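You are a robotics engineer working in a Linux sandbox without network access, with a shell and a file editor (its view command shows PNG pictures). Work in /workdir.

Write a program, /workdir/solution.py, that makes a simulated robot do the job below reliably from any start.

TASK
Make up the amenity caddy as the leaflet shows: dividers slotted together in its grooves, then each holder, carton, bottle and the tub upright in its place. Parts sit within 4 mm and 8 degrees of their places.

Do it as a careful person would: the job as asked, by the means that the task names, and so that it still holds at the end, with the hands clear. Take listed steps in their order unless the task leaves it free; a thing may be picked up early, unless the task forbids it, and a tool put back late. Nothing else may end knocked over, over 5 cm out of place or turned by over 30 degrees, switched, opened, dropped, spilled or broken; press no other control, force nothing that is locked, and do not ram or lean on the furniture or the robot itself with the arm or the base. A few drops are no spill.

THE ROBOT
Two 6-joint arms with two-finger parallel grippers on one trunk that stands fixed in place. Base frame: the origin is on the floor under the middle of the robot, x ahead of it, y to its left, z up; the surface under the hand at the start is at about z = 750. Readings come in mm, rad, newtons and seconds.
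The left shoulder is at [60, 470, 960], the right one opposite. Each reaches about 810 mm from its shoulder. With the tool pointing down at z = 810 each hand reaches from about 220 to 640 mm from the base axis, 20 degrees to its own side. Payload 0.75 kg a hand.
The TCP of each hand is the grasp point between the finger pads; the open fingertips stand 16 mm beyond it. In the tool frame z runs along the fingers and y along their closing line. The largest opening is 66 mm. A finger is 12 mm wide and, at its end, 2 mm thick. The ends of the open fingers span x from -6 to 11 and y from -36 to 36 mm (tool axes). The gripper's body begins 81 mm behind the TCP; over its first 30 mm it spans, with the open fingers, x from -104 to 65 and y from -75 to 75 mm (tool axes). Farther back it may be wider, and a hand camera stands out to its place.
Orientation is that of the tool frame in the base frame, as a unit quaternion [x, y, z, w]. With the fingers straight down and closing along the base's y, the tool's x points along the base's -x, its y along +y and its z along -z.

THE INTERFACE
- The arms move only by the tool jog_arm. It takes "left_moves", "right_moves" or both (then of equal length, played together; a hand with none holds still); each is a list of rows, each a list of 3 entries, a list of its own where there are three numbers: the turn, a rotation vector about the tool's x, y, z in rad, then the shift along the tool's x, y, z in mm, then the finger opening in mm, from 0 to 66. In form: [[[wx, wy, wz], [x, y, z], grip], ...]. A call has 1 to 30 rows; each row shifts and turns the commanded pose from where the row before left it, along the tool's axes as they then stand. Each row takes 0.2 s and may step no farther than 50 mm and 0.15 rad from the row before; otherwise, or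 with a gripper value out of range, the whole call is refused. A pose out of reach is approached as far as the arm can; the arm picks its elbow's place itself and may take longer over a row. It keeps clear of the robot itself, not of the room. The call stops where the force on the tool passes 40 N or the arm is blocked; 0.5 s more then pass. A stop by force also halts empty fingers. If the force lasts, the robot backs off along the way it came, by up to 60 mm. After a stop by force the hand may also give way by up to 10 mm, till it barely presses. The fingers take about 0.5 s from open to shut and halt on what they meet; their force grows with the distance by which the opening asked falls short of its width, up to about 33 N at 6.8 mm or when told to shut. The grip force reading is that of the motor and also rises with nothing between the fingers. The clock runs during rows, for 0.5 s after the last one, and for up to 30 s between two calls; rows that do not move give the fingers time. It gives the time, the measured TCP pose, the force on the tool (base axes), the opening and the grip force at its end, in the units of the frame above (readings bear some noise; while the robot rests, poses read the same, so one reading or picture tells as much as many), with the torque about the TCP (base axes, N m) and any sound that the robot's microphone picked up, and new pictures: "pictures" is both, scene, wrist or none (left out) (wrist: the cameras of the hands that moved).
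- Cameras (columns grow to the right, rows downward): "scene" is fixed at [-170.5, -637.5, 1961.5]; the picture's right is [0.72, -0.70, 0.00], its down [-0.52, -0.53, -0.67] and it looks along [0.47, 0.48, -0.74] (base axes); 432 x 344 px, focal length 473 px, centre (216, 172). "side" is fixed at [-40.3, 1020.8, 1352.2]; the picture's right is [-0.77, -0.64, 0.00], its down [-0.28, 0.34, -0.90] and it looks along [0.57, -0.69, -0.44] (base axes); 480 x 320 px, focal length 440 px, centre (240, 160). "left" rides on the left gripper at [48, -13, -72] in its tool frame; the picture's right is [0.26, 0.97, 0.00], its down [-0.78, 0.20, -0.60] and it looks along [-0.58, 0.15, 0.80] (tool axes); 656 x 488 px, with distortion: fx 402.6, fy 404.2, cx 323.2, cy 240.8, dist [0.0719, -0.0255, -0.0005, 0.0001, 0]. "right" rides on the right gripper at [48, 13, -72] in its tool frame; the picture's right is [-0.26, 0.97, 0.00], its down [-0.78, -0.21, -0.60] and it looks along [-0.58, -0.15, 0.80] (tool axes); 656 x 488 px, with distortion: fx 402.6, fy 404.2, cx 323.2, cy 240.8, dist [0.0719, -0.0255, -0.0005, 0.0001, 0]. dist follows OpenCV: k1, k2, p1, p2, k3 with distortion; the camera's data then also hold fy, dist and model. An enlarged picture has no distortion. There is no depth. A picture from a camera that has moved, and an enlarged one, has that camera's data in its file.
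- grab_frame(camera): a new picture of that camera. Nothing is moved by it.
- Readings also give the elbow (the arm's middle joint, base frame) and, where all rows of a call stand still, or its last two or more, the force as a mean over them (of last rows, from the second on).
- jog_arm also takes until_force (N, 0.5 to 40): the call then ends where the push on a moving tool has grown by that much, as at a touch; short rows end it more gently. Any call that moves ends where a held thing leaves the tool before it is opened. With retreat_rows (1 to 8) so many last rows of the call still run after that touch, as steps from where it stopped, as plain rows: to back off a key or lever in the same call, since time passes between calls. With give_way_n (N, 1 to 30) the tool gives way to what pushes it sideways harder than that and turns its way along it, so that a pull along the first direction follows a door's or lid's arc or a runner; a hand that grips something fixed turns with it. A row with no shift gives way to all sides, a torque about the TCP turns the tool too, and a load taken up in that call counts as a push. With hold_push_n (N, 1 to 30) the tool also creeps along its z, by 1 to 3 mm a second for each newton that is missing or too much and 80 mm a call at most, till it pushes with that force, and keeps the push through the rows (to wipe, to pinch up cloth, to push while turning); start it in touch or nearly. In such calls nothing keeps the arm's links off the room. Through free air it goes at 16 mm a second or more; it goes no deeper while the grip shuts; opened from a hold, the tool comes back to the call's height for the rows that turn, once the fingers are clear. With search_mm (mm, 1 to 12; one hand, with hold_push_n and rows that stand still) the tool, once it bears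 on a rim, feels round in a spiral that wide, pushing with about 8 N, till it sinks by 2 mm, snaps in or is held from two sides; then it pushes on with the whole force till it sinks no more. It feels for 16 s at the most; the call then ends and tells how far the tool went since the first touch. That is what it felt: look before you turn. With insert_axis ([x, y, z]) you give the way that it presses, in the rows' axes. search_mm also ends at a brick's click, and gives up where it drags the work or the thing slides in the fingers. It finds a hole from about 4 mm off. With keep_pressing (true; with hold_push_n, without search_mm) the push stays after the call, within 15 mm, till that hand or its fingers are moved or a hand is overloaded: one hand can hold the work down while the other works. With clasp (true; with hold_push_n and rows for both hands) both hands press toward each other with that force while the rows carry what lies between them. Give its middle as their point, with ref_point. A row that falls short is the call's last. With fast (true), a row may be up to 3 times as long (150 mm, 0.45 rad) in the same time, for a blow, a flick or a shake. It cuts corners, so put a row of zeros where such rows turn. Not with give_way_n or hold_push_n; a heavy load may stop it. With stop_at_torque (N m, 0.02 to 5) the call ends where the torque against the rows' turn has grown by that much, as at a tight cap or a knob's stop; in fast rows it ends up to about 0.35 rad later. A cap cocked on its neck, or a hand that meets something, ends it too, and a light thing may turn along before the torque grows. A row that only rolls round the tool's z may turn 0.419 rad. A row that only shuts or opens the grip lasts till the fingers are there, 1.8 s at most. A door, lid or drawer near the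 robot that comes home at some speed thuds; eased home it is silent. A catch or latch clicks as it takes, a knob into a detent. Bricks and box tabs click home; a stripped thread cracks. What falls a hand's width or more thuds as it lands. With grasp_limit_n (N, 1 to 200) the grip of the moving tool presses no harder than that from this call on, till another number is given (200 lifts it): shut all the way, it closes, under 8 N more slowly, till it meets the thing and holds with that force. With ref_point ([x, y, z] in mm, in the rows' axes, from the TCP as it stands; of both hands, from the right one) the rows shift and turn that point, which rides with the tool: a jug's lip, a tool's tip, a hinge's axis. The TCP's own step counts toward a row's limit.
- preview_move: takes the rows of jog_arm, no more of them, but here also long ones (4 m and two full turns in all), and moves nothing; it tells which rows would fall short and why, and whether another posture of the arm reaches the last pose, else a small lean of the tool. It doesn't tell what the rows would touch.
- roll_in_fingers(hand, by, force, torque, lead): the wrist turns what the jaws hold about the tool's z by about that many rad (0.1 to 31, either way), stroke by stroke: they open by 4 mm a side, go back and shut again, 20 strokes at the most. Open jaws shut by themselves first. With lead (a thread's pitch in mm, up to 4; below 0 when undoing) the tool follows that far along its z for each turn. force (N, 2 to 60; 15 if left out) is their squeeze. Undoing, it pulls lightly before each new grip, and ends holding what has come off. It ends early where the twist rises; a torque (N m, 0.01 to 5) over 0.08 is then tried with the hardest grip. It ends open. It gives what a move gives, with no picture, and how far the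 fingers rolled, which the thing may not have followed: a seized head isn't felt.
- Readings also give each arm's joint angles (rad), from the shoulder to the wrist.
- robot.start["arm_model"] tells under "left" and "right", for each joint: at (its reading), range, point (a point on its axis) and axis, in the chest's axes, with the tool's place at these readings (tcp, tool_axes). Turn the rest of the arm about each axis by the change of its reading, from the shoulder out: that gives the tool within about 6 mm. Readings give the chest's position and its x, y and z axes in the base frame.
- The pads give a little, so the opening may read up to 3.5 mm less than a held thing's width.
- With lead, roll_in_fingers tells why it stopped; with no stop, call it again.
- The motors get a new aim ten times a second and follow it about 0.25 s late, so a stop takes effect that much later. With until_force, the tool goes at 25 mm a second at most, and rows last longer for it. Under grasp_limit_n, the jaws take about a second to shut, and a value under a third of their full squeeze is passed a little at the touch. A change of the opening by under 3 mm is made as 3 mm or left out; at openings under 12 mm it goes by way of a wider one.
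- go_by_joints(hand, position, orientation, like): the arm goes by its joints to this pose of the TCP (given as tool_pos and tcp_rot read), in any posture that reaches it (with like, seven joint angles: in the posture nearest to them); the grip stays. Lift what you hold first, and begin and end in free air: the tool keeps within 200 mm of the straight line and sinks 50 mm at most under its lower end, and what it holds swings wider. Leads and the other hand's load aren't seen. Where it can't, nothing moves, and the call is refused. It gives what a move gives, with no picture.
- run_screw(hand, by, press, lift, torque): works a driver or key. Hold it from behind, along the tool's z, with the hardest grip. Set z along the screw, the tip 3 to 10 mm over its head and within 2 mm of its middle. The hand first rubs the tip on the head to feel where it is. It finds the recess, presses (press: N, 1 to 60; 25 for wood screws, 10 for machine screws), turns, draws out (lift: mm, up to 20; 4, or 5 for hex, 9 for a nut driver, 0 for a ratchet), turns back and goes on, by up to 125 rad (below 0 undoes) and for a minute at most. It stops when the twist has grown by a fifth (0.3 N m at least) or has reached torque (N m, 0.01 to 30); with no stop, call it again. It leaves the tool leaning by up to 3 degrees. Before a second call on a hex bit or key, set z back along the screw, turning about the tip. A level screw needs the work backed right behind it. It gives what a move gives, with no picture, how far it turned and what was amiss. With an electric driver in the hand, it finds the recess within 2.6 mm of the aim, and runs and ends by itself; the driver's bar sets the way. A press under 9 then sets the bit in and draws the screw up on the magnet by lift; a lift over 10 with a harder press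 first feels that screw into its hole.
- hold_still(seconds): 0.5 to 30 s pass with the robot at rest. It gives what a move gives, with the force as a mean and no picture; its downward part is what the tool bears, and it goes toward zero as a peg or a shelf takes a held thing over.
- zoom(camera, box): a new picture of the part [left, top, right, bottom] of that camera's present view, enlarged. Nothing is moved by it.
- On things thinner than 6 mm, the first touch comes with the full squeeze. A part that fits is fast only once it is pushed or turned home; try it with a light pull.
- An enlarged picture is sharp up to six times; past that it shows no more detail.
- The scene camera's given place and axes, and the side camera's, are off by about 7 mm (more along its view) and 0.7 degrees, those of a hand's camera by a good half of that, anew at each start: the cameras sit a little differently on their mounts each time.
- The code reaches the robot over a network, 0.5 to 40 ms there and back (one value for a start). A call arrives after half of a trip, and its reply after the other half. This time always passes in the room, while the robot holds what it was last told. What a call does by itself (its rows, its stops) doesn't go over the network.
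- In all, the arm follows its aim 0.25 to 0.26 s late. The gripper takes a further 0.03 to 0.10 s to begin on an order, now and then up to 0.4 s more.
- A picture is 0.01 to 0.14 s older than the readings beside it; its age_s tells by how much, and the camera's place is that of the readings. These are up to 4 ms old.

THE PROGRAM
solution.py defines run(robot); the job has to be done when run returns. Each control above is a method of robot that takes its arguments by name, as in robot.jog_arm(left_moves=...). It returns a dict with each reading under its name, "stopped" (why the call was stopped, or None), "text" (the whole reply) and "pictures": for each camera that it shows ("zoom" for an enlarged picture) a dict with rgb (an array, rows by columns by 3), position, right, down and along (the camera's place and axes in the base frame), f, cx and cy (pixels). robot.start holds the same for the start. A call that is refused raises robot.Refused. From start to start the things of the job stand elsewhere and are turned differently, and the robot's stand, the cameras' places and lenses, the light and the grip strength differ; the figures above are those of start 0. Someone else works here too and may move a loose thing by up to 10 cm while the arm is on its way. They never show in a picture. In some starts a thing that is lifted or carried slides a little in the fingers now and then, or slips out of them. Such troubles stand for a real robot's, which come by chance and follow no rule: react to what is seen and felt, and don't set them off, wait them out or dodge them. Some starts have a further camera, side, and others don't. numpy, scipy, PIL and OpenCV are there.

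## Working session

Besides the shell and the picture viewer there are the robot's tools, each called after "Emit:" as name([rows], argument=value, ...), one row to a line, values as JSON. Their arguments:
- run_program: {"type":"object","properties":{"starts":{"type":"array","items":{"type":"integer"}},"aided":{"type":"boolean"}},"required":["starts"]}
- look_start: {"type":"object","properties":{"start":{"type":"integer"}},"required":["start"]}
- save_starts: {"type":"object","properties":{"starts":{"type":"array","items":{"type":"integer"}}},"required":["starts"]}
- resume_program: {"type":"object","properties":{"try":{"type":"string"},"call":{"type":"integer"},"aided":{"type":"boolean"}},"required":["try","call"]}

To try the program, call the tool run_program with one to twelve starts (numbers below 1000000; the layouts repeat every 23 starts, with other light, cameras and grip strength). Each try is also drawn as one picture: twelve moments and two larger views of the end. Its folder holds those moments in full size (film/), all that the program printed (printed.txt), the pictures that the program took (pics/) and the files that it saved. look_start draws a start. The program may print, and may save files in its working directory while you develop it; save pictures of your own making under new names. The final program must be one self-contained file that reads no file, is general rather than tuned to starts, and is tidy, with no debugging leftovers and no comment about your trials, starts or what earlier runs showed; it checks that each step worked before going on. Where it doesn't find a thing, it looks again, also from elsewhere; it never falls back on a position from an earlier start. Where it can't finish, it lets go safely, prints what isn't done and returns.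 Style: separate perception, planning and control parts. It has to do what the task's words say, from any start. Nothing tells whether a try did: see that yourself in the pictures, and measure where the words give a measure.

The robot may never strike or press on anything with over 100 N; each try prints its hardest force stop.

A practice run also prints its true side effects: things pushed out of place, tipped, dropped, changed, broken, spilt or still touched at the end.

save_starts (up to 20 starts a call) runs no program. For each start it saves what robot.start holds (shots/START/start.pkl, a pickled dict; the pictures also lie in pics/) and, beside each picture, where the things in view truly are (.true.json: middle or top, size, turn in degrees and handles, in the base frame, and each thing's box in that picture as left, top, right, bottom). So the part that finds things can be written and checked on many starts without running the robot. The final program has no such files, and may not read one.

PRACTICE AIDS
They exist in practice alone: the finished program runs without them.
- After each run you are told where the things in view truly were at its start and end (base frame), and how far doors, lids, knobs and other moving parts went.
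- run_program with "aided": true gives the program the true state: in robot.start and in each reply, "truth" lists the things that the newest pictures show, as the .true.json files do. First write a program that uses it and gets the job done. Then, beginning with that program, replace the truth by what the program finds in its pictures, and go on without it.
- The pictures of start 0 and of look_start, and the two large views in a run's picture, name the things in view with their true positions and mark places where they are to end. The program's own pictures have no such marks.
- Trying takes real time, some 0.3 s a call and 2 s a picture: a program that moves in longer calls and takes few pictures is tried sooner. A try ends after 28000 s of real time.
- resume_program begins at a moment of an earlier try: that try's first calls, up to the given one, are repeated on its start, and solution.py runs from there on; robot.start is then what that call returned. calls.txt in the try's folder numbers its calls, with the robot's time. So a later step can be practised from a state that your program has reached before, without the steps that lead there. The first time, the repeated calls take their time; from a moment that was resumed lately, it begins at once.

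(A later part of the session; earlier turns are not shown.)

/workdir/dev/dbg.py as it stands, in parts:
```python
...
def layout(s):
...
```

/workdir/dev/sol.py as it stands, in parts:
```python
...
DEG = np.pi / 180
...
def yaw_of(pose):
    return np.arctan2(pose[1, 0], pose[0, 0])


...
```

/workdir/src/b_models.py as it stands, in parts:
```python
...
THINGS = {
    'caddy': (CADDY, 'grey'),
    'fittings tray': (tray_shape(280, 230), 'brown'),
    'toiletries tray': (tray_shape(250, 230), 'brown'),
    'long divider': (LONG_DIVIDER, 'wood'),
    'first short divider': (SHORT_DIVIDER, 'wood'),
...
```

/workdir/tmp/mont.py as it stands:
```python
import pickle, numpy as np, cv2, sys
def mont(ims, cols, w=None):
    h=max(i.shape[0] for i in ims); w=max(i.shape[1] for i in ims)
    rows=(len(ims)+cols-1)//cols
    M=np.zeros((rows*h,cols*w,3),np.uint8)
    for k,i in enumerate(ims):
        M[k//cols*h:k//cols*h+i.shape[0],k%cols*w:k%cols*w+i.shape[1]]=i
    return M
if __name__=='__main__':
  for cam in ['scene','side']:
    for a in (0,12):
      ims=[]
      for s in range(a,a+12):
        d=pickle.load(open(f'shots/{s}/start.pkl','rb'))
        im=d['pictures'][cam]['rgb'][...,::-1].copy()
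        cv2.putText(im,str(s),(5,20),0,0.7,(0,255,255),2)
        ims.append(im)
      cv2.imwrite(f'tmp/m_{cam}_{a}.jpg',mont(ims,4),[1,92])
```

```bash
cd /workdir; cat src/c_vision.py
```

```text
# ======================================================================================
# Perception, part 1: what one picture tells
# ======================================================================================

# A colour is (log R/G, log B/G, log lightness) in a picture balanced on the table.
# paint: the mean colour and its spread, first on faces that look up, then on the sides
PAINTS = {
    'table': [(0.135, -0.30, -0.10), (0.025, 0.04, 0.28), (0.135, -0.30, -0.10), (0.025, 0.04, 0.28)],
    'wood': [(0.155, -0.38, 0.18), (0.025, 0.04, 0.16), (0.20, -0.46, -0.67), (0.035, 0.055, 0.32)],
    'bore': [(0.24, -0.54, -1.00), (0.04, 0.08, 0.25), (0.24, -0.54, -1.00), (0.04, 0.08, 0.25)],
    'grey': [(-0.04, -0.02, 0.06), (0.025, 0.03, 0.17), (-0.02, -0.09, -0.63), (0.07, 0.10, 0.26)],
    'groove': [(-0.08, -0.02, -1.10), (0.07, 0.07, 0.45), (-0.08, -0.02, -1.40), (0.07, 0.07, 0.45)],
    'label': [(0.22, -0.80, -0.50), (0.05, 0.14, 0.25), (0.22, -0.80, -0.50), (0.05, 0.14, 0.25)],
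    'brown': [(0.17, -0.13, -0.85), (0.04, 0.055, 0.27), (0.22, -0.24, -1.20), (0.045, 0.07, 0.30)],
    'black': [(0.02, -0.05, -1.40), (0.10, 0.12, 0.35), (0.05, -0.10, -1.70), (0.10, 0.15, 0.35)],
    'white': [(0.02, -0.07, 0.43), (0.025, 0.03, 0.13), (0.03, -0.06, -0.14), (0.045, 0.05, 0.29)],
    'yellow': [(0.15, -0.85, 0.24), (0.025, 0.08, 0.14), (0.19, -1.05, -0.42), (0.035, 0.11, 0.33)],
    'orange': [(0.57, -0.80, -0.12), (0.04, 0.09, 0.15), (0.60, -1.05, -0.80), (0.06, 0.22, 0.33)],
    'pink': [(0.42, 0.11, 0.20), (0.03, 0.04, 0.14), (0.47, 0.13, -0.48), (0.06, 0.06, 0.32)],
    'purple': [(0.27, 0.47, 0.03), (0.03, 0.05, 0.15), (0.31, 0.39, -0.90), (0.08, 0.13, 0.35)],
    'blue': [(-0.37, 0.40, -0.12), (0.045, 0.045, 0.14), (-0.35, 0.37, -0.63), (0.09, 0.08, 0.26)],
    'teal': [(-0.63, -0.01, -0.37), (0.09, 0.035, 0.16), (-0.86, 0.02, -1.10), (0.19, 0.055, 0.31)],
    'green': [(-0.68, -0.43, -0.44), (0.05, 0.045, 0.14), (-0.80, -0.46, -1.05), (0.11, 0.08, 0.29)],
}
# Each paint has two rows in these tables: its top and its side.
TONE_OF = {paint: 2 * index for index, paint in enumerate(PAINTS)}
TONE_MEANS, TONE_SPREADS = np.array(list(PAINTS.values()), np.float32).reshape(-1, 2, 3).transpose(1, 0, 2)

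Body = namedtuple('Body', 'shape paint pose grown')
Edges = namedtuple('Edges', 'pixels normals means spreads weights slopes')
Sighting = namedtuple('Sighting', 'twist information quality count')


def colour_of(rgb):
    rgb = np.maximum(rgb, 0) + np.float32(4)
    logs = np.log(rgb)
    return np.stack([logs[..., 0] - logs[..., 1], logs[..., 2] - logs[..., 1], np.log(rgb.sum(-1) / 390)], -1)


def likeness(colours, mean, spreads):
    """Near 1 for colours within the spreads of the mean, falling toward 0 farther off."""
    return 1 / (1 + ((((colours - mean) / spreads) ** 2).sum(-1) / 14) ** 2)


def white_balance(rgb):
    """Gains that give the table, which fills much of the picture, its standard colour."""
    pixels = cv2.GaussianBlur(rgb, (0, 0), 2)[::4, ::4].reshape(-1, 3).astype(float)
    a, b, light = colour_of(pixels).T
    wooden = (a > 0) & (a < 0.3) & (b < -0.17) & (b > -0.48) & (light > -1)
    table = np.median(pixels[wooden], axis=0) if wooden.mean() > 0.03 else np.array([150.0, 131.0, 95.0])
    return (np.array([150.0, 131.0, 95.0]) / table).astype(np.float32)


class View:
    """A picture and its camera. pose starts as the robot reads it and is then corrected."""

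    def __init__(self, picture, gains):
        self.rgb = cv2.GaussianBlur(picture['rgb'].astype(np.float32), (0, 0), 0.7) * gains
        self.size = np.array(self.rgb.shape[1::-1])
        axes = np.column_stack([picture['right'], picture['down'], picture['along']])
        self.pose = frame(Rotation.from_matrix(axes).as_matrix(), picture['position'])
        self.focal = np.array([picture['f'], picture.get('fy', picture['f'])], float)
        self.centre = np.array([picture['cx'], picture['cy']]) - 0.5
        self.dist = np.array(picture.get('dist', np.zeros(5)), float)

    @property
    def eye(self):
        return self.pose[:3, 3]

    def distorted(self, flat):
        k1, k2, p1, p2, k3 = self.dist
        x, y = flat[..., 0], flat[..., 1]
        r = np.minimum(x * x + y * y, 1.5)
        gain = 1 + r * (k1 + r * (k2 + r * k3))
        return np.stack([x * gain + 2 * p1 * x * y + p2 * (r + 2 * x * x),
                         y * gain + p1 * (r + 2 * y * y) + 2 * p2 * x * y], -1)

    def project(self, points):
        local = (points - self.eye) @ self.pose[:3, :3]
        flat = local[..., :2] / np.maximum(local[..., 2:], 1e-3)
        return self.distorted(np.clip(flat, -20, 20)) * self.focal + self.centre

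    def rays(self, pixels):
        seen = flat = (pixels - self.centre) / self.focal
        for _ in range(4):
            flat = flat + seen - self.distorted(flat)
        return unit(np.c_[flat, np.ones(len(flat))] @ self.pose[:3, :3].T)

    def shows(self, pixels, margin=3):
        return ((pixels >= margin) & (pixels < self.size - 1 - margin)).all(-1)

    def colours(self, pixels):
        """Colours at a table (rows by columns by 2) of pixel places."""
        pixels = pixels.astype(np.float32)
        return cv2.remap(self.rgb, pixels[..., 0], pixels[..., 1], cv2.INTER_CUBIC, borderMode=cv2.BORDER_REPLICATE)


def cast(eye, rays, bodies):
    """For each ray: how far it gets, the index of the body that it meets (or -1) and the tone there."""
    depth, met = np.full(len(rays), np.inf), np.full(len(rays), -1)
    tones = np.full(len(rays), TONE_OF['table'])
    for index, body in enumerate(bodies):
        rotation = body.pose[:3, :3]
        origin, local = (eye - body.pose[:3, 3]) @ rotation, rays @ rotation
        toward = body.shape.centre - origin
        nearest = np.maximum(local @ toward, 0)
        near = np.flatnonzero(toward @ toward - nearest ** 2 < (body.shape.radius + body.grown) ** 2)
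        for solid in body.shape.solids if len(near) else ():
            reach, face = solid.hit(origin, local[near], body.grown)
            first = (reach < depth[near]) & (reach > 0)
            depth[near[first]], met[near[first]] = reach[first], index
            upward = solid.normals[face[first]] @ rotation[2] > 0.7
            tones[near[first]] = TONE_OF[solid.paint or body.paint] + ~upward
    return depth, met, tones


def edge_points(shape, eye, step):
    """Points and tangents along a shape's edges as seen from eye, all in the shape's frame."""
    lines = list(shape.lines)
    for radius, bottom, top in shape.flanks:
        off = np.arccos(min(radius / max(np.hypot(*eye[:2]), 1e-6), 1))
        for angle in np.arctan2(eye[1], eye[0]) + np.array([-off, off]) if off else ():
            side = radius * np.array([np.cos(angle), np.sin(angle), 0])
            lines.append((side + Z * bottom, side + Z * top))
    points, tangents = [], []
    for start, end in lines:
        length = np.linalg.norm(end - start)
        count = max(int(length / step), 1)
        points.append(start + np.outer((np.arange(count) + 0.5) / count, end - start))
        tangents.append(np.tile((end - start) / length, (count, 1)))
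    for radius, z, x in shape.rings:
        ring = circle(radius, z, x, max(int(2 * np.pi * radius / step), 16))
        points.append(ring)
        tangents.append(np.cross(Z, ring - (x, 0, z)) / radius)
    return np.concatenate(points), np.concatenate(tangents)


def trace(view, body, others, pivot):
    """The edges that a body should show, with the colours to expect on its own side and beyond.

    slopes tell by how many pixels each moves along its normal under a twist about the pivot.
    """
    eye = carry(inverse(body.pose), view.eye)
    pixel = max(np.linalg.norm(eye - body.shape.centre), 80) / view.focal[0]
    points, tangents = edge_points(body.shape, eye, min(7 * pixel, 5))
    points, tangents = carry(body.pose, points), tangents @ body.pose[:3, :3].T
    pixels = view.project(points)
    inside = view.shows(pixels, 6)
    points, tangents, pixels = points[inside], tangents[inside], pixels[inside]
    gradient = np.stack([view.project(points + 0.01 * axis) - pixels for axis in np.eye(3)], -1) / 0.01
    along = np.einsum('nij,nj->ni', gradient, tangents)
    normals = unit(along[:, ::-1] * (1, -1))
    bodies = [body] + others
    rays = np.concatenate([unit(points - view.eye)] + [view.rays(pixels + s * 2 * normals) for s in (-1, 1)])
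    depth, met, tones = (a.reshape(3, -1) for a in cast(view.eye, rays, bodies))
    distance = np.linalg.norm(points - view.eye, axis=1)
    veiled = np.array([b.grown > 0 for b in bodies] + [False])[met[1:]] & (depth[1:] < distance + 25)
    keep = (depth[0] > distance - 0.3) & (met[1:] == 0).any(0) & ~veiled.any(0)
    keep &= np.linalg.norm(along, axis=1) * pixel > 0.2
    means, spreads = TONE_MEANS[tones[1:]], TONE_SPREADS[tones[1:]]
    means[..., 2] -= 0.22 * ((depth[1:] > distance + 10) & (met[1:] >= 0) & (tones[1:] % 2 == 0))
    flip = (met[2] == 0) & ((met[1] != 0) | (means[1, :, 2] > means[0, :, 2]))
    normals[flip] *= -1
    means[:, flip], spreads[:, flip] = means[::-1, flip], spreads[::-1, flip]
    difference = means[0] - means[1]
    weights = np.clip(np.linalg.norm(difference / np.hypot(*spreads), axis=1) / 2, 0.2, 1)
    spreads = np.sqrt(spreads ** 2 + (0.15 * difference) ** 2 + (0.01 * np.exp(-means[..., 2:])) ** 2)
    pull = np.einsum('ni,nij->nj', normals, gradient)
    slopes = np.c_[np.cross(points - pivot, pull), pull]
    columns = pixels, normals, means.transpose(1, 0, 2), spreads.transpose(1, 0, 2), weights, slopes
    return Edges(*(column[keep] for column in columns))


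def trace_group(view, group, others):
    """The edges of bodies that move as one, about the first one's origin."""
    traced = [trace(view, body, group[:index] + group[index + 1:] + others, group[0].pose[:3, 3])
              for index, body in enumerate(group)]
    return Edges(*(np.concatenate(column) for column in zip(*traced)))


def edge_evidence(view, edges, reach):
    """Across each edge, pixel by pixel within reach: how much it looks like that edge (0 to 1), and where exactly."""
    offsets = np.arange(-reach - 3, reach + 4)
    places = edges.pixels[:, None] + offsets[:, None] * edges.normals[:, None]
    along = (edges.normals[:, ::-1] * (1, -1))[:, None]
    rgb = np.mean([view.colours(places + s * along) for s in (-2, 0, 2)], axis=0)
    size = np.linalg.norm(gaussian_filter1d(rgb, 0.8, axis=1, order=1), axis=2)
    before, here, after = size[:, 2:-4], size[:, 3:-3], size[:, 4:-2]
    rows, columns = np.nonzero((here >= before) & (here > after) & view.shows(places[:, 3:-3]))
    inner = colour_of((rgb[rows, columns] + rgb[rows, columns + 1]) / 2)
    outer = colour_of((rgb[rows, columns + 5] + rgb[rows, columns + 6]) / 2)
    means, spreads = edges.means[rows], edges.spreads[rows]
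    expected = means[:, 0] - means[:, 1]
    way = expected / (spreads ** 2).sum(1)
    share = ((inner - outer) * way).sum(1) / ((expected * way).sum(1) + 1e-6)
    agreement = np.where(edges.weights[rows] > 0.25, np.clip(share / 0.45, 0.05, 1), 0.5)
    contrast = here[rows, columns] / (np.linalg.norm(rgb[rows, columns + 3], axis=1) + 40)
    strength = np.zeros(here.shape)
    strength[rows, columns] = (agreement * contrast ** 2 / (contrast ** 2 + 0.02 ** 2)
                               * (0.05 + 0.95 * likeness(inner, means[:, 0], spreads[:, 0]))
                               * (0.40 + 0.60 * likeness(outer, means[:, 1], spreads[:, 1])))
    bend = np.minimum(before - 2 * here + after, -1e-6)
    return strength, offsets[3:-3] + np.clip(0.5 * (before - after) / bend, -0.5, 0.5)


def best_guesses(edges, strength, places, covariance, slack, wanted, count=200):
    """Distinct twists that explain many edges, from guesses built by matching one edge after another."""
    rng = np.random.default_rng(0)
    slopes, reach = edges.slopes, strength.shape[1] // 2
    twists, doubts = np.zeros((count, 6)), np.tile(covariance, (count, 1, 1))
    guesses, promise = np.arange(count), strength.max(1) ** 2 + 1e-6
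    for _ in range(9):
        offered = rng.choice(len(slopes), (count, 8), p=promise / promise.sum())
        variances = ((slopes[offered] @ doubts) * slopes[offered]).sum(2)
        picked = offered[guesses, variances.argmax(1)]
        slope, variance = slopes[picked], variances.max(1) + slack ** 2
        misses = places[picked] - (slope * twists).sum(1)[:, None]
        odds = strength[picked] ** 2 * np.exp(-0.5 * misses ** 2 / variance[:, None])
        choice = (np.log(odds + 1e-30) + rng.gumbel(size=odds.shape)).argmax(1)
        lean = np.einsum('gij,gj->gi', doubts, slope) * (odds[guesses, choice] > 0.002)[:, None]
        twists += lean * (misses[guesses, choice] / variance)[:, None]
        doubts -= lean[:, :, None] * lean[:, None, :] / variance[:, None, None]
    twists[0] = 0
    tolerant = gaussian_filter1d(maximum_filter1d(strength, 2 * int(slack) + 1, axis=1), slack / 2, axis=1)
    moves = twists @ slopes.T
    scores = tolerant[np.arange(len(slopes)), np.clip(np.rint(moves).astype(int) + reach, 0, 2 * reach)].sum(1)
    scores -= 0.5 * (np.linalg.solve(covariance, twists.T).T * twists).sum(1)
    chosen = []
    while len(chosen) < wanted and np.isfinite(scores.max()):
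        chosen.append(twists[scores.argmax()])
        scores[np.abs(moves - moves[scores.argmax()]).max(1) < 2.5 * slack] = -np.inf
    return chosen


def polish(edges, strength, places, twist, mean, covariance, slack):
    """Robust least squares on the nearest good edges. Gives the twist, its information and each edge's match."""
    slopes, rows, prior = edges.slopes, np.arange(len(strength)), np.linalg.inv(covariance)
    for width in np.geomspace(2 * slack, 1.2, 7):
        misses = places - (slopes @ twist)[:, None]
        matches = strength * np.exp(-0.5 * (misses / width) ** 2)
        best = matches.argmax(1)
        match = matches[rows, best]
        weights = match / (1 + (misses[rows, best] / (0.6 * width)) ** 2)
        information = (slopes.T * weights) @ slopes
        twist = np.linalg.solve(information + prior, slopes.T @ (weights * places[rows, best]) + prior @ mean)
    return twist, information, match


def twisted(group, twist):
    motion = nudged(group[0].pose, twist) @ inverse(group[0].pose)
    return [body._replace(pose=motion @ body.pose) for body in group]


def fits(view, group, others, covariance, start, doubt, wanted):
    """One round of fitting about a start: for each of some twists, its sighting and the doubt that is left."""
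    edges = trace_group(view, twisted(group, start), others)
    if edges.weights.sum() < 8:
        return []
    sigma = np.sqrt(((edges.slopes @ doubt) * edges.slopes).sum(1).max())
    slack = float(np.clip(sigma / 6, 1, 3.5))
    strength, places = edge_evidence(view, edges, int(np.clip(3 * sigma + 3, 6, 90)))
    results = []
    for step in best_guesses(edges, strength, places, doubt, slack, wanted) if sigma > 1.5 else [np.zeros(6)]:
        step, information, match = polish(edges, strength, places, step, -start, covariance, slack)
        quality = edges.weights @ np.minimum(match / 0.5, 1) / edges.weights.sum()
        moved = np.abs(edges.slopes @ step).max()
        left = np.linalg.inv(np.linalg.inv(covariance) + information * 4 / len(match) / (1 + moved / 4) ** 2)
        twist = np.r_[turn_of(spin(step[:3]) @ spin(start[:3])), step[3:] + start[3:]]
        results.append((Sighting(twist, information, quality, edges.weights.sum()), left if moved > 1.5 else None))
    return results


def locate(view, group, others, covariance):
    """The twist, within the covariance, that fits a group's edges to the picture. None if little of it can show."""
    covariance = covariance + spread(1e-4, 0.02)
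    best, best_score = None, -np.inf
    for sighting, doubt in fits(view, group, others, covariance, np.zeros(6), covariance, 3):
        for _ in range(4):
            again = [] if doubt is None else fits(view, group, others, covariance, sighting.twist, doubt, 1)
            if again:
                sighting, doubt = again[0]
        score = sighting.quality - 0.3 * sighting.twist @ np.linalg.solve(covariance, sighting.twist) / sighting.count
        if score > best_score:
            best, best_score = sighting, score
        if best_score > 0.85:
            break
    return best


def likely_places(view, shape, paint, floor, veils, count=6):
    """Upright poses at which a thing's top face matches the picture, mapped onto the plane of that face."""
    cell, half = 2.0, int(np.hypot(*shape.size[:2]) / 4) + 6
    xs, ys = np.meshgrid(np.arange(150, 760, cell), np.arange(-700, 760, cell))
    points = np.dstack([xs, ys, np.full(xs.shape, floor + shape.size[2])])
    pixels = view.project(points)
    tone = TONE_OF[paint]
    match = likeness(colour_of(view.colours(pixels)), TONE_MEANS[tone], TONE_SPREADS[tone] * (1, 1, 1.3)) - 0.5
    seen = view.shows(pixels) & ((points - view.eye) @ view.pose[:3, 2] > 0)
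    if not seen.any():
        return []
    coarse = np.dstack(np.meshgrid(*(np.arange(4.0, size, 8) for size in view.size)))
    veiled = cast(view.eye, view.rays(coarse.reshape(-1, 2)), veils)[1].reshape(coarse.shape[:2]) >= 0
    spots = np.minimum(pixels[seen].astype(int) // 8, np.array(veiled.shape[::-1]) - 1)
    seen[seen] = ~veiled[spots[:, 1], spots[:, 0]]
    window = tuple(slice(where.min(), where.max() + 1) for where in np.nonzero(seen))
    match, points = np.where(seen, match, 0).astype(np.float32)[window], points[window]
    us, vs = np.meshgrid(*[np.arange(-half, half + 1) * cell] * 2)
    grid = np.dstack([us, vs, np.full(us.shape, shape.size[2] - 0.05)])
    best, best_yaw = np.full(match.shape, -1.0), np.zeros(match.shape)
    step = min(10 * DEG, max(shape.size[1], 8) / shape.size[0] / 2)
    for yaw in np.arange(0, np.pi, step) if shape.period else [0.0]:
        local = grid @ spin(Z * yaw)
        outside = shape.hull.distance(local)
        top = outside < 0.3
        for bore in (solid for solid in shape.solids if solid.paint == 'bore'):
            top &= bore.distance(local) > 0
        around = ~top & (outside < 8)
        kernel = (top / top.sum() - around / around.sum()).astype(np.float32)
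        score = cv2.filter2D(match, -1, kernel, borderType=cv2.BORDER_CONSTANT)
        best_yaw[score > best], best = yaw, np.maximum(score, best)
    poses = []
    while len(poses) < count and best.max() > 0.15:
        spot = np.unravel_index(best.argmax(), best.shape)
        poses.append(upright((*points[spot][:2], floor), best_yaw[spot]))
        best[np.linalg.norm(points - points[spot], axis=2) < max(12, shape.size[0] / 4)] = -1
    return poses
```

```bash
cd /workdir; cat src/d_belief.py; cat src/f_control.py
```

```text
# ======================================================================================
# Perception, part 2: what all pictures tell together
# ======================================================================================

ARM_BIAS, ARM_SWAY, CAMERA_MOUNT = spread(2.5 * DEG, 6), spread(0.7 * DEG, 2.5), spread(0.35 * DEG, 4)
SWAY_LENGTH = 300.0
STANDING = spread(np.array([0.2, 0.2, 4]) * DEG, (7, 7, 0.3))
NUDGED = spread(np.array([0.3, 0.3, 1.5]) * DEG, (2, 2, 0.5))
SLID = spread(2 * DEG, 2.5)
GOOD_FIT, ENOUGH_EDGES = 0.55, 14


class Belief:
    """A Kalman filter over the things' poses, the cameras' mounts and the errors of the arms' readings.

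    Each pose is kept in the frame of its parent: the base (None), a hand or another thing. An
    arm's error is a fixed bias plus a sway that changes as the arm moves.
    """

    def __init__(self, readings, cameras):
        keys = [(hand, kind) for hand in HANDS for kind in ('bias', 'sway', 'camera')] + list(THINGS)
        self.slots = {key: slice(6 * index, 6 * index + 6) for index, key in enumerate(keys)}
        self.covariance = np.zeros((6 * len(keys), 6 * len(keys)))
        self.poses, self.parents, self.errors, self.facing = {}, {}, {}, {}
        self.readings, self.swayed_at = dict(readings), dict(readings)
        self.openings = dict.fromkeys(HANDS, WIDEST)
        for hand in HANDS:
            self.put((hand, 'camera'), inverse(readings[hand]) @ cameras[hand], CAMERA_MOUNT, hand)
            for kind, doubt in (('bias', ARM_BIAS), ('sway', ARM_SWAY)):
                self.errors[hand, kind] = np.zeros(6)
                self.loosen((hand, kind), doubt)

    def put(self, key, pose, doubt, parent=None):
        self.poses[key], self.parents[key] = pose, parent
        self.covariance[self.slots[key]] = self.covariance[:, self.slots[key]] = 0
        self.loosen(key, doubt)

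    def forget(self, name):
        self.poses.pop(name, None)
        self.facing.pop(name, None)

    def loosen(self, key, doubt):
        self.covariance[self.slots[key], self.slots[key]] += doubt

    def sway(self, hand):
        """Let an arm's error change by as much as the way since its last picture allows."""
        moved = twist_between(self.swayed_at[hand], self.readings[hand])
        kept = np.exp(-(moved[3:] @ moved[3:] + 400 ** 2 * moved[:3] @ moved[:3]) / SWAY_LENGTH ** 2)
        slot = self.slots[hand, 'sway']
        self.errors[hand, 'sway'] *= kept
        self.covariance[slot] *= kept
        self.covariance[:, slot] *= kept
        self.loosen((hand, 'sway'), ARM_SWAY * (1 - kept ** 2) + spread(0.05 * DEG, 0.15))
        self.swayed_at[hand] = self.readings[hand]

    def error(self, hand):
        return self.errors[hand, 'bias'] + self.errors[hand, 'sway']

    def as_read(self, hand, tool):
        """The reading at which the tool truly has this pose."""
        return nudged(tool, -self.error(hand))

    def pose(self, key):
        """Where a hand's tool, a camera or a thing is in the base frame."""
        if key in HANDS:
            return nudged(self.readings[key], self.error(key))
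        return self.poses[key] if self.parents[key] is None else self.pose(self.parents[key]) @ self.poses[key]

    def slopes(self, key):
        """How that pose's twist follows from the filter's state."""
        slopes = np.zeros((6, len(self.covariance)))
        if key in HANDS:
            slopes[:, self.slots[key, 'bias']] = slopes[:, self.slots[key, 'sway']] = np.eye(6)
        elif self.parents[key] is None:
            slopes[:, self.slots[key]] = np.eye(6)
        else:
            parent = self.pose(self.parents[key])
            slopes = lever(self.pose(key)[:3, 3] - parent[:3, 3]) @ self.slopes(self.parents[key])
            slopes[:, self.slots[key]] = np.kron(np.eye(2), parent[:3, :3])
        return slopes

    def slopes_from(self, key, observer):
        return self.slopes(key) - lever(self.pose(key)[:3, 3] - self.pose(observer)[:3, 3]) @ self.slopes(observer)

    def doubt_from(self, key, observer):
        slopes = self.slopes_from(key, observer)
        return slopes @ self.covariance @ slopes.T

    def known(self):
        return [name for name in THINGS if name in self.poses]

    def load(self, hand):
        return next((name for name in self.known() if self.parents[name] == hand), None)

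    def body(self, key):
        if key in HANDS:
            return Body(fingertips_shape(self.openings[key]), 'black', self.pose(key), 0)
        return Body(*THINGS[key], self.pose(key), 0)

    def bodies(self, but=()):
        return [self.body(name) for name in self.known() if name not in but]

    def veil(self, hand, tool=None):
        """A gripper as something that hides things."""
        pose = self.pose(hand) if tool is None else tool
        return Body(gripper_shape(round(self.openings[hand])), 'black', pose, 2)

    def surroundings(self, name):
        return [] if name in HANDS else self.bodies(but=[name]) + [self.veil(hand) for hand in HANDS]

    def sight(self, view, hand, key, slack, turned=False):
        view.pose, body = self.pose((hand, 'camera')), self.body(key)
        body = body._replace(pose=body.pose @ upright((0, 0, 0), np.pi * turned))
        return locate(view, [body], self.surroundings(key), self.doubt_from(key, (hand, 'camera')) + slack)

    def absorb(self, hand, key, sighting, slack):
        """Correct everything by a sighting. One that the filter can't explain means that the thing has moved."""
        information = sighting.information * 4 * min(1, 25 / sighting.count)
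        slopes = self.slopes_from(key, (hand, 'camera'))
        for moved in (False, True):
            weight = np.linalg.solve(np.eye(6) + information @ slopes @ self.covariance @ slopes.T, information)
            if moved or key in HANDS or sighting.twist @ weight @ sighting.twist < 30:
                break
            self.loosen(key, 4 * slack)
        gain = self.covariance @ slopes.T @ weight
        change = gain @ sighting.twist
        self.covariance -= gain @ slopes @ self.covariance
        self.covariance = (self.covariance + self.covariance.T) / 2
        for other, slot in self.slots.items():
            if other in self.errors:
                self.errors[other] += change[slot]
            elif other in self.poses:
                self.poses[other] = nudged(self.poses[other], change[slot])

    def observe(self, view, hand, key):
        """Look for a known thing near its place: True if it is there, False if not, None if the view can't tell."""
        slack = np.zeros((6, 6)) if key in HANDS else NUDGED if self.parents[key] is None else SLID
        if key not in HANDS:
            self.loosen(key, slack / 400)
        sighting = self.sight(view, hand, key, slack)
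        if sighting is None or sighting.count < ENOUGH_EDGES:
            return None
        if sighting.quality < GOOD_FIT:
            return False
        self.absorb(hand, key, sighting, slack)
        return True

    def weigh_facing(self, view, hand, name):
        """Gather evidence on which way round a nearly symmetric thing stands, and turn it if that says so."""
        fits = [self.sight(view, hand, name, spread(0.1 * DEG, 0.3), turned) for turned in (False, True)]
        if None not in fits:
            evidence = self.facing.get(name, 0) + (fits[0].quality - fits[1].quality) * fits[0].count
            if evidence < 0:
                self.poses[name] = self.poses[name] @ upright((0, 0, 0), np.pi)
            self.facing[name] = abs(evidence)

    def search(self, view, hand, name):
        """Look for a thing all over a picture. True if it is found."""
        shape, paint = THINGS[name]
        view.pose = self.pose((hand, 'camera'))
        floor = TABLE + TRAY_FLOOR * (name in PARTS)
        best, best_pose = None, None
        for pose in likely_places(view, shape, paint, floor, [self.veil(hand) for hand in HANDS]):
            if overlaps(shape, pose, self.bodies(but=[name] + TRAYS * (name in PARTS))):
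                continue
            self.put(name, pose, STANDING)
            sighting = self.sight(view, hand, name, NUDGED)
            if sighting and sighting.count >= 2 * ENOUGH_EDGES and (not best or sighting.quality > best.quality):
                best, best_pose = sighting, pose
                if best.quality > 0.8:
                    break
        self.forget(name)
        if not best or best.quality < GOOD_FIT + 0.05:
            return False
        self.put(name, best_pose, STANDING)
        self.absorb(hand, name, best, NUDGED)
        if shape.period > np.pi:
            self.weigh_facing(view, hand, name)
        return True


def overlaps(shape, pose, bodies):
    """Whether a thing at this pose would share its room with one of the bodies."""
    probes = carry(pose, shape.centre + np.outer([-0.3, 0, 0.3], X * shape.size[0]))
    return any(body.shape.distance(carry(inverse(body.pose), probes)).min() < 4 for body in bodies)


# ======================================================================================
# Control: moving soft arms to exact poses
# ======================================================================================

JOINT_PLAY = np.array([3.0, 18.0, 8.0, 3.0, 5.0, 3.0]) / 1000
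ROW_LIMIT, LONGEST_SHIFT, LONGEST_TURN = 30, 48.0, 0.145


class Arm:
    """One arm as the motors see it.

    Friction holds each joint until its aim is some way ahead. The middle and the half width
    of that dead band are learnt from every free move, and aims are set ahead accordingly.
    """

    def __init__(self, hand, reply):
        self.hand = hand
        self.read(reply)
        self.aim, self.grip = self.pose, self.opening
        self.band = np.c_[np.zeros(6), JOINT_PLAY]
        self.doubt = np.array([np.diag([play, 0.3 * play]) ** 2 for play in JOINT_PLAY])
        self.way = np.zeros(6)

    def read(self, reply):
        rotation = Rotation.from_quat(reply[self.hand + '_tcp_rot']).as_matrix()
        self.pose = frame(rotation, reply[self.hand + '_tool_pos'])
        self.joints = joints_for(self.hand, self.pose)
        self.opening = float(reply[self.hand + '_opening'])

    def rows_along(self, path):
        """Rows that lead the joints along a path of joint angles, one row or more for each."""
        rows, before = [], self.joints
        for joints in path:
            step, before = joints - before, joints
            self.way = np.where(np.abs(step) > 1e-4, np.sign(step), 0)
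            rows += self.rows_to(tool_at(self.hand, joints + self.band[:, 0] + self.way * self.band[:, 1]))
        return rows

    def rows_to(self, aim):
        turn, shift = turn_of(self.aim[:3, :3].T @ aim[:3, :3]), aim[:3, 3] - self.aim[:3, 3]
        count = int(max(np.linalg.norm(turn) / LONGEST_TURN, np.linalg.norm(shift) / LONGEST_SHIFT)) + 1
        rows = [[(turn / count).tolist(), (shift @ self.aim[:3, :3] @ spin(turn * index / count) / count).tolist(),
                 self.grip] for index in range(count)]
        self.aim = aim
        return rows

    def still_rows(self, count):
        return [[[0.0] * 3, [0.0] * 3, self.grip]] * count

    def learn(self, travel):
        """After a free move of so many rad, the joints that moved rest at one end of their dead bands."""
        lag = joints_for(self.hand, self.aim) - self.joints
        for joint in np.flatnonzero(self.way):
            drift = JOINT_PLAY[joint] * min(travel + 0.03, 0.6)
            doubt = self.doubt[joint] + np.diag([drift, 0.3 * drift]) ** 2
            end = np.array([1.0, self.way[joint]])
            gain = doubt @ end / (end @ doubt @ end + 0.0004 ** 2)
            self.band[joint] += gain * (lag[joint] - end @ self.band[joint])
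            self.doubt[joint] = doubt - np.outer(gain, end @ doubt)
        self.band[:, 1] = np.clip(self.band[:, 1], 0.3 * JOINT_PLAY, 2.5 * JOINT_PLAY)
```

```bash
cd /workdir; cat dev/dbg.py; cat dev/x2.py; cat tmp/t6.py; ls runs shots/0 shots/0/pics dev tmp | head -150
```

```text
import sys,glob,pickle,time,json
sys.path.insert(0,'/workdir/dev'); sys.path.insert(0,'/workdir/tmp')
from sol import *
from mont import mont
np.set_printoptions(precision=2, suppress=True, linewidth=170)
NAMES={'amenity caddy':['caddy'],'long divider':['long divider'],'short divider':['first short divider','second short divider'],'bottle holder':['first holder','second holder'],'orange shampoo bottle':['shampoo'],'white conditioner bottle':['conditioner'],'green shower gel bottle':['shower gel'],'pink lotion bottle':['lotion'],'blue dental kit carton':['dental kit'],'yellow shower cap carton':['shower cap'],'purple soap carton':['soap'],'teal cotton pad tub':['tub'],'toiletries tray':['toiletries tray'],'fittings tray':['fittings tray']}
def true_poses(things):
    P={}
    for t in things:
        for n in NAMES.get(t['name'],[]):
            if n not in P:
                P[n]=upright([*t['centre'][:2],t['foot_top_z'][0]],t['yaw']*DEG); break
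    return P
def layout(s):
    from ov import truth
    T={}
    for k in (s%23,s%23+23):
        if k<40:
            for t in truth(k): T[(t['name'],tuple(t['centre']))]=t
    P=true_poses(T.values())
    if 'fittings tray' not in P: P['fittings tray']=P['long divider']@frame(place=(0,18,-5))
    return P
def toolpose(r,h): return frame(Rotation.from_quat(r[h+'_tcp_rot']).as_matrix(),r[h+'_tool_pos'])
def overlay(view,bodies,which=None,im=None,scale=1):
    im=np.clip(view.rgb,0,255).astype('u1')[...,::-1].copy() if im is None else im
    if scale!=1: im=cv2.resize(im,None,fx=scale,fy=scale,interpolation=cv2.INTER_CUBIC)
    for i,b in enumerate(bodies):
        if b.grown>0 or (which is not None and i not in which): continue
        e=trace(view,b,bodies[:i]+bodies[i+1:],np.zeros(3))
        for p,k in zip(e.pixels,np.digitize(-e.weights,[-.9,-.3])): cv2.circle(im,tuple(np.rint(((p+.5)*scale-.5)*16).astype(int)),14,[(0,0,255),(0,255,0),(255,128,0)][k],-1,cv2.LINE_AA,4)
    return im

import pickle, time
def run(robot):
    arms={h:Arm(h,robot.start) for h in HANDS}; log=[]
    def send(rows,tag):
        n=max(map(len,rows.values()))
        for h in rows: rows[h]+=arms[h].still_rows(n-len(rows[h]))
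        r=robot.jog_arm(**{h+'_moves':x for h,x in rows.items()}); note(r,tag)
    def note(r,tag):
        for a in arms.values(): a.read(r)
        log.append(dict(tag=tag,t=r['time_s'],q={h:a.joints for h,a in arms.items()},aim={h:joints_for(h,a.aim) for h,a in arms.items()},F={h:np.r_[r[h+'_force'],r[h+'_torque']] for h in HANDS}))
    base={'left':frame(tool_rotation(-55*DEG,10*DEG),(330,130,880)),'right':frame(tool_rotation(55*DEG,10*DEG),(330,-110,920))}
    q0={h:joints_for(h,b) for h,b in base.items()}
    send({h:a.rows_along(a.joints+np.outer(np.arange(1,15)/14,q0[h]-a.joints)) for h,a in arms.items()},'go')
    for i in range(14): note(robot.hold_still(seconds=.5 if i<8 else 3),'hold')
    S=np.array([9,30,18,9,12,9])/1e3
    for u in np.r_[np.linspace(0,1,11),np.linspace(1,-1,25),np.linspace(-1,1,25)]:
        send({h:a.rows_to(tool_at(h,q0[h]+u*S*(1,-1,1,1,1,1))) for h,a in arms.items()},'stair')
    for i in range(10): note(robot.hold_still(seconds=.5 if i<6 else 3),'hold')
    for u in (-1,1,-1,1,-1,1):
        send({h:a.rows_to(tool_at(h,q0[h]+u*S*(1,-1,1,1,1,1))) for h,a in arms.items()},'jump')
        for i in range(3): note(robot.hold_still(seconds=.5),'hold')
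    pickle.dump(log,open('x2.pkl','wb'))
import sys; sys.path.insert(0,'dev')
from dbg import *
def cmp(B,P,names):
    o=[]
    for n in names:
        if n not in B.poses: o.append(n+' MISSING'); continue
        c=[m for m in P if THINGS[m]==THINGS[n]]
        if not c: continue
        m=min(c,key=lambda m:np.linalg.norm(P[m][:3,3]-B.pose(n)[:3,3])); per=THINGS[n][0].period
        d=B.pose(n)[:3,3]-P[m][:3,3]; y=wrapped(yaw_of(B.pose(n))-yaw_of(P[m]),per)/DEG if per else 0
        o.append(f"{n[:6]}({d[0]:.0f},{d[1]:.0f},{y:.0f}"+(f",f{B.facing[n]:.0f})" if n in B.facing else ")"))
    return ' '.join(o)
if __name__=='__main__':
  for s in(0,3,10,21):
    S=pickle.load(open(f'runs/006_start{s}/shots.pkl','rb')); P=layout(s); r=S['start']
    G={h:white_balance(r['pictures'][h]['rgb']) for h in HANDS}
    B=Belief({h:toolpose(r,h) for h in HANDS},{h:View(r['pictures'][h],G[h]).pose for h in HANDS})
    own={'left':['fittings tray']+PARTS[:5],'right':['toiletries tray']+PARTS[5:]}
    for k in(0,5,6,7,2):
        r=S['shots'][k]
        for h in HANDS: B.readings[h]=toolpose(r,h)
        for h in HANDS:
            t=time.time(); v=View(r['pictures'][h],G[h]); B.sway(h); res=[B.observe(v,h,h)]
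            for n in['caddy']+own[h]:
                if n in B.poses:
                    res.append(B.observe(v,h,n))
                    if res[-1] and n in B.facing: B.weigh_facing(v,h,n)
                elif k or n=='caddy': res.append('S' if B.search(v,h,n) else 's')
            print(s,k,h,''.join(str(x)[0] for x in res),f'{time.time()-t:.1f}s',end=' | ')
        print()
    print(cmp(B,P,THINGS))
dev:
base0.py
dbg.py
k.py
kin0.py
sol.py
x1.py
x2.py

runs:
003_start0
004_start0
005_start0
006_start0
006_start10
006_start21
006_start3
007_start0
008_start0
008_start21
008_start3
009_start0

shots/0:
pics
start.pkl

shots/0/pics:
000_left.json
000_left.png
000_left.true.json
000_right.json
000_right.png
000_right.true.json
000_scene.json
000_scene.png
000_scene.true.json
000_side.json
000_side.png
000_side.true.json

tmp:
a.jpg
a.png
b.jpg
col.py
colours.py
cols.pkl
fing.py
fing2.py
g.py
h.py
h2.py
l0.txt
l1.txt
label.py
labels0.pkl
labels1.pkl
leaf.py
m2.py
m_scene_0.jpg
m_scene_12.jpg
m_side_0.jpg
m_side_12.jpg
meas.py
meas2.py
mont.py
ov.py
plan.py
plot.py
t.py
t1.py
t2.py
t3.py
t4.py
t5.py
t6.py
x1a.py
x1b.py
```

View /workdir/start0/pics/000_scene.png

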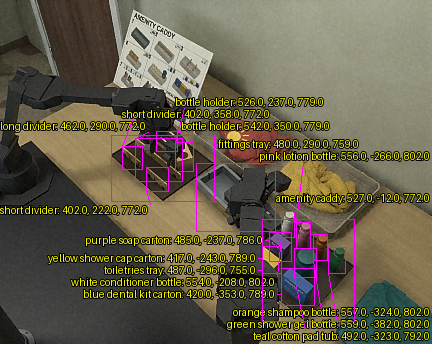

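View /workdir/start0/pics/000_side.png

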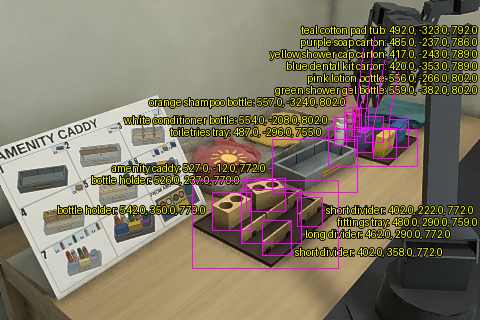

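```bash
cd /workdir; cat tmp/ov.py | head -40; OMP_NUM_THREADS=1 python3 - <<'E'
import sys; sys.path.insert(0,'dev')
from dbg import *
for s in range(23):
    P=layout(s)
    print(s,' '.join(f"{''.join(w[:2] for w in n.split())}({p[0,3]:.0f},{p[1,3]:.0f},{yaw_of(p)/DEG:.0f})" if THINGS[n][0].period else f"{n[:4]}({p[0,3]:.0f},{p[1,3]:.0f})" for n,p in sorted(P.items(),key=lambda x:list(THINGS).index(x[0]))))
E
```

```text
import pickle, json, numpy as np, cv2, glob
def truth(s):
    T={}
    for f in glob.glob(f'shots/{s}/pics/*.true.json'):
        for t in json.load(open(f))['things']:
            T[(t['name'],tuple(t['centre']))]=t
    return [T[k] for k in sorted(T)]
if __name__=='__main__':
  ab={'amenity caddy':'CAD','blue dental kit carton':'blu','bottle holder':'H','fittings tray':'FT','green shower gel bottle':'gr','long divider':'L','orange shampoo bottle':'or','pink lotion bottle':'pi','purple soap carton':'soap','short divider':'S','teal cotton pad tub':'tub','toiletries tray':'TT','white conditioner bottle':'wh','yellow shower cap carton':'yel'}
  for s in range(23):
    o=[]
    for t in truth(s):
        if t['name'] in ab and ab[t['name']] not in('FT',):
            n=ab[t['name']]
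            o.append(f"{n}({t['centre'][0]:.0f},{t['centre'][1]:.0f}"+(f",{t['yaw']:.0f})" if n not in('gr','or','pi','wh','tub') else ')'))
    print(s,' '.join(o))
  print({(t['name'],tuple(t['size']),tuple(t['foot_top_z'])) for s in range(40) for t in truth(s)})
0 ca(527,-12,-96) fitr(480,290,-90) totr(487,-296,-89) lodi(462,290,-90) fishdi(402,222,-90) seshdi(402,358,-90) fiho(526,237,66) seho(542,350,-90) tub(492,-323) deki(420,-353,-89) shca(417,-243,-89) so(485,-237,-89) sham(557,-324) cond(554,-208) show(559,-382) loti(556,-266)
1 ca(524,47,-98) fitr(480,340,-90) totr(480,-245,-90) lodi(462,340,-90) fishdi(402,272,-90) seshdi(402,408,-90) fiho(542,400,-90) seho(563,256,-87) tub(480,-300) deki(412,-300,-90) shca(412,-190,-90) so(472,-167,-66) sham(487,-240) cond(550,-158) show(547,-302) loti(550,-216)
2 ca(522,30,-87) fitr(485,343,-92) totr(486,-263,-91) lodi(467,344,-92) fishdi(405,278,-92) seshdi(408,414,-92) fiho(528,428,-118) seho(545,282,-92) tub(484,-318) deki(417,-316,-91) shca(419,-206,-91) so(497,-247,72) sham(557,-273) cond(558,-177) show(554,-351) loti(498,-176)
3 ca(526,-13,90) fitr(484,291,-89) totr(480,-295,-90) lodi(467,291,-89) fishdi(405,358,-89) seshdi(408,222,-89) fiho(531,350,-98) seho(547,232,-89) tub(480,-350) deki(412,-350,-90) shca(412,-240,-90) so(472,-227,-138) sham(550,-324) cond(550,-208) show(550,-382) loti(550,-266)
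4 ca(533,143,-93) fitr(481,435,-90) totr(480,-145,-90) lodi(463,435,-90) fishdi(403,368,-90) seshdi(404,504,-90) fiho(525,395,-100) seho(545,511,-18) tub(472,-151) deki(412,-200,-90) shca(412,-90,-90) so(487,-65,-139) sham(550,-174) cond(550,-58) show(550,-232) loti(550,-116)
5 ca(514,-58,-89) fitr(484,239,-90) totr(481,-347,-90) lodi(466,239,-90) fishdi(405,171,-90) seshdi(406,307,-90) fiho(546,179,-90) seho(546,299,-90) tub(480,-402) deki(412,-401,-90) shca(413,-291,-90) so(494,-318,-6) sham(550,-377) cond(511,-257) show(550,-435) loti(551,-319)
6 ca(530,28,-84) fitr(480,340,-90) totr(485,-254,-89) lodi(462,340,-90) fishdi(402,272,-90) seshdi(402,408,-90) fiho(542,280,-90) seho(542,400,-90) tub(486,-309) deki(418,-310,-89) shca(416,-200,-89) so(484,-194,-89) sham(556,-282) cond(554,-166) show(556,-340) loti(555,-224)
7 ca(511,54,-86) fitr(480,340,-90) totr(480,-245,-90) lodi(462,340,-90) fishdi(402,272,-90) seshdi(402,408,-90) fiho(532,303,-20) seho(542,400,-90) tub(480,-300) deki(412,-300,-90) shca(412,-190,-90) so(480,-185,-90) sham(550,-274) cond(550,-158) show(550,-332) loti(550,-216)
8 ca(523,83,-85) fitr(480,386,-90) totr(480,-195,-90) lodi(462,386,-90) fishdi(402,318,-90) seshdi(402,454,-90) fiho(542,326,-90) seho(542,446,-90) tub(489,-227) deki(412,-250,-90) shca(412,-140,-90) so(466,-123,103) sham(550,-224) cond(550,-108) show(550,-282) loti(550,-166)
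9 ca(496,-64,-96) fitr(481,239,-91) totr(484,-340,-89) lodi(463,240,-91) fishdi(402,172,-91) seshdi(403,308,-91) fiho(528,149,96) seho(543,299,-91) tub(485,-395) deki(417,-396,-89) shca(415,-286,-89) so(497,-290,-59) sham(555,-368) cond(553,-252) show(555,-426) loti(554,-310)
10 ca(566,43,-99) fitr(530,340,-90) totr(530,-245,-90) lodi(512,340,-90) fishdi(452,272,-90) seshdi(452,408,-90) fiho(580,239,173) seho(591,357,-89) tub(526,-320) deki(462,-300,-90) shca(462,-190,-90) so(535,-165,151) sham(600,-274) cond(600,-158) show(600,-332) loti(543,-230)
11 ca(562,58,-90) fitr(530,340,-90) totr(536,-246,-92) lodi(512,340,-90) fishdi(452,272,-90) seshdi(452,408,-90) fiho(577,274,33) seho(592,400,-90) tub(534,-301) deki(466,-299,-92) shca(469,-189,-92) so(537,-186,-92) sham(605,-277) cond(608,-161) show(603,-335) loti(589,-221)
12 ca(577,83,-97) fitr(535,390,-92) totr(533,-202,-91) lodi(517,391,-92) fishdi(455,325,-92) seshdi(460,461,-92) fiho(589,442,-104) seho(595,328,-92) tub(533,-285) deki(464,-255,-91) shca(467,-145,-91) so(552,-145,75) sham(603,-233) cond(606,-117) show(601,-291) loti(604,-175)
13 ca(526,-58,-94) fitr(490,240,-90) totr(480,-345,-90) lodi(472,240,-90) fishdi(412,172,-90) seshdi(413,308,-90) fiho(530,300,72) seho(531,167,112) tub(480,-400) deki(412,-400,-90) shca(412,-290,-90) so(462,-332,103) sham(550,-374) cond(550,-258) show(550,-432) loti(550,-316)
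14 ca(554,84,-93) fitr(530,390,-90) totr(530,-195,-90) lodi(512,390,-90) fishdi(452,322,-90) seshdi(452,458,-90) fiho(584,476,-62) seho(587,307,-52) tub(530,-250) deki(462,-250,-90) shca(462,-140,-90) so(534,-154,-127) sham(600,-224) cond(600,-108) show(600,-282) loti(600,-166)
15 ca(569,98,-99) fitr(530,390,-90) totr(530,-195,-90) lodi(512,390,-90) fishdi(452,322,-90) seshdi(452,458,-90) fiho(569,321,-103) seho(592,450,-90) tub(522,-283) deki(462,-250,-90) shca(462,-140,-90) so(537,-115,158) sham(600,-224) cond(600,-108) show(600,-282) loti(600,-166)
16 ca(558,-14,-95) fitr(531,281,-89) totr(535,-311,-92) lodi(513,281,-89) fishdi(453,348,-89) seshdi(454,212,-89) fiho(594,222,-89) seho(599,358,4) tub(533,-366) deki(465,-364,-92) shca(468,-254,-92) so(537,-291,91) sham(604,-342) cond(586,-228) show(602,-400) loti(605,-284)
17 ca(573,98,-97) fitr(530,390,-90) totr(537,-191,-90) lodi(512,390,-90) fishdi(452,322,-90) seshdi(452,458,-90) fiho(573,310,83) seho(582,477,-32) tub(538,-229) deki(469,-246,-90) shca(469,-136,-90) so(537,-131,-90) sham(607,-219) cond(606,-103) show(607,-277) loti(607,-161)
18 ca(531,-69,-85) fitr(480,240,-90) totr(480,-345,-90) lodi(462,240,-90) fishdi(402,172,-90) seshdi(402,308,-90) fiho(542,180,-90) seho(542,300,-90) tub(480,-400) deki(412,-400,-90) shca(412,-290,-90) so(494,-262,111) sham(550,-374) cond(489,-335) show(550,-432) loti(550,-316)
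19 ca(558,147,-97) fitr(530,440,-90) totr(530,-145,-90) lodi(512,440,-90) fishdi(452,372,-90) seshdi(452,508,-90) fiho(563,347,-93) seho(579,487,132) tub(530,-200) deki(462,-200,-90) shca(462,-90,-90) so(527,-55,50) sham(600,-174) cond(600,-58) show(600,-232) loti(539,-138)
20 ca(493,91,-94) fitr(486,397,-91) totr(480,-195,-90) lodi(468,397,-91) fishdi(407,330,-91) seshdi(410,466,-91) fiho(532,353,-137) seho(556,472,-122) tub(480,-250) deki(412,-250,-90) shca(412,-140,-90) so(488,-170,76) sham(550,-224) cond(550,-108) show(550,-282) loti(550,-166)
21 ca(500,44,-100) fitr(480,340,-90) lodi(462,340,-90) fishdi(402,272,-90) seshdi(402,408,-90) fiho(525,390,64) seho(542,280,-90) tub(494,-283) deki(421,-319,-88) shca(418,-209,-88) so(486,-202,-88) sham(558,-289) cond(555,-173) show(560,-347) loti(557,-231)
22 ca(533,35,-96) fitr(480,340,-90) totr(480,-245,-90) lodi(462,340,-90) fishdi(402,272,-90) seshdi(402,408,-90) fiho(523,411,-179) seho(542,280,-90) tub(480,-300) deki(412,-300,-90) shca(412,-190,-90) so(480,-185,-90) sham(550,-274) cond(550,-158) show(550,-332) loti(550,-216)
```

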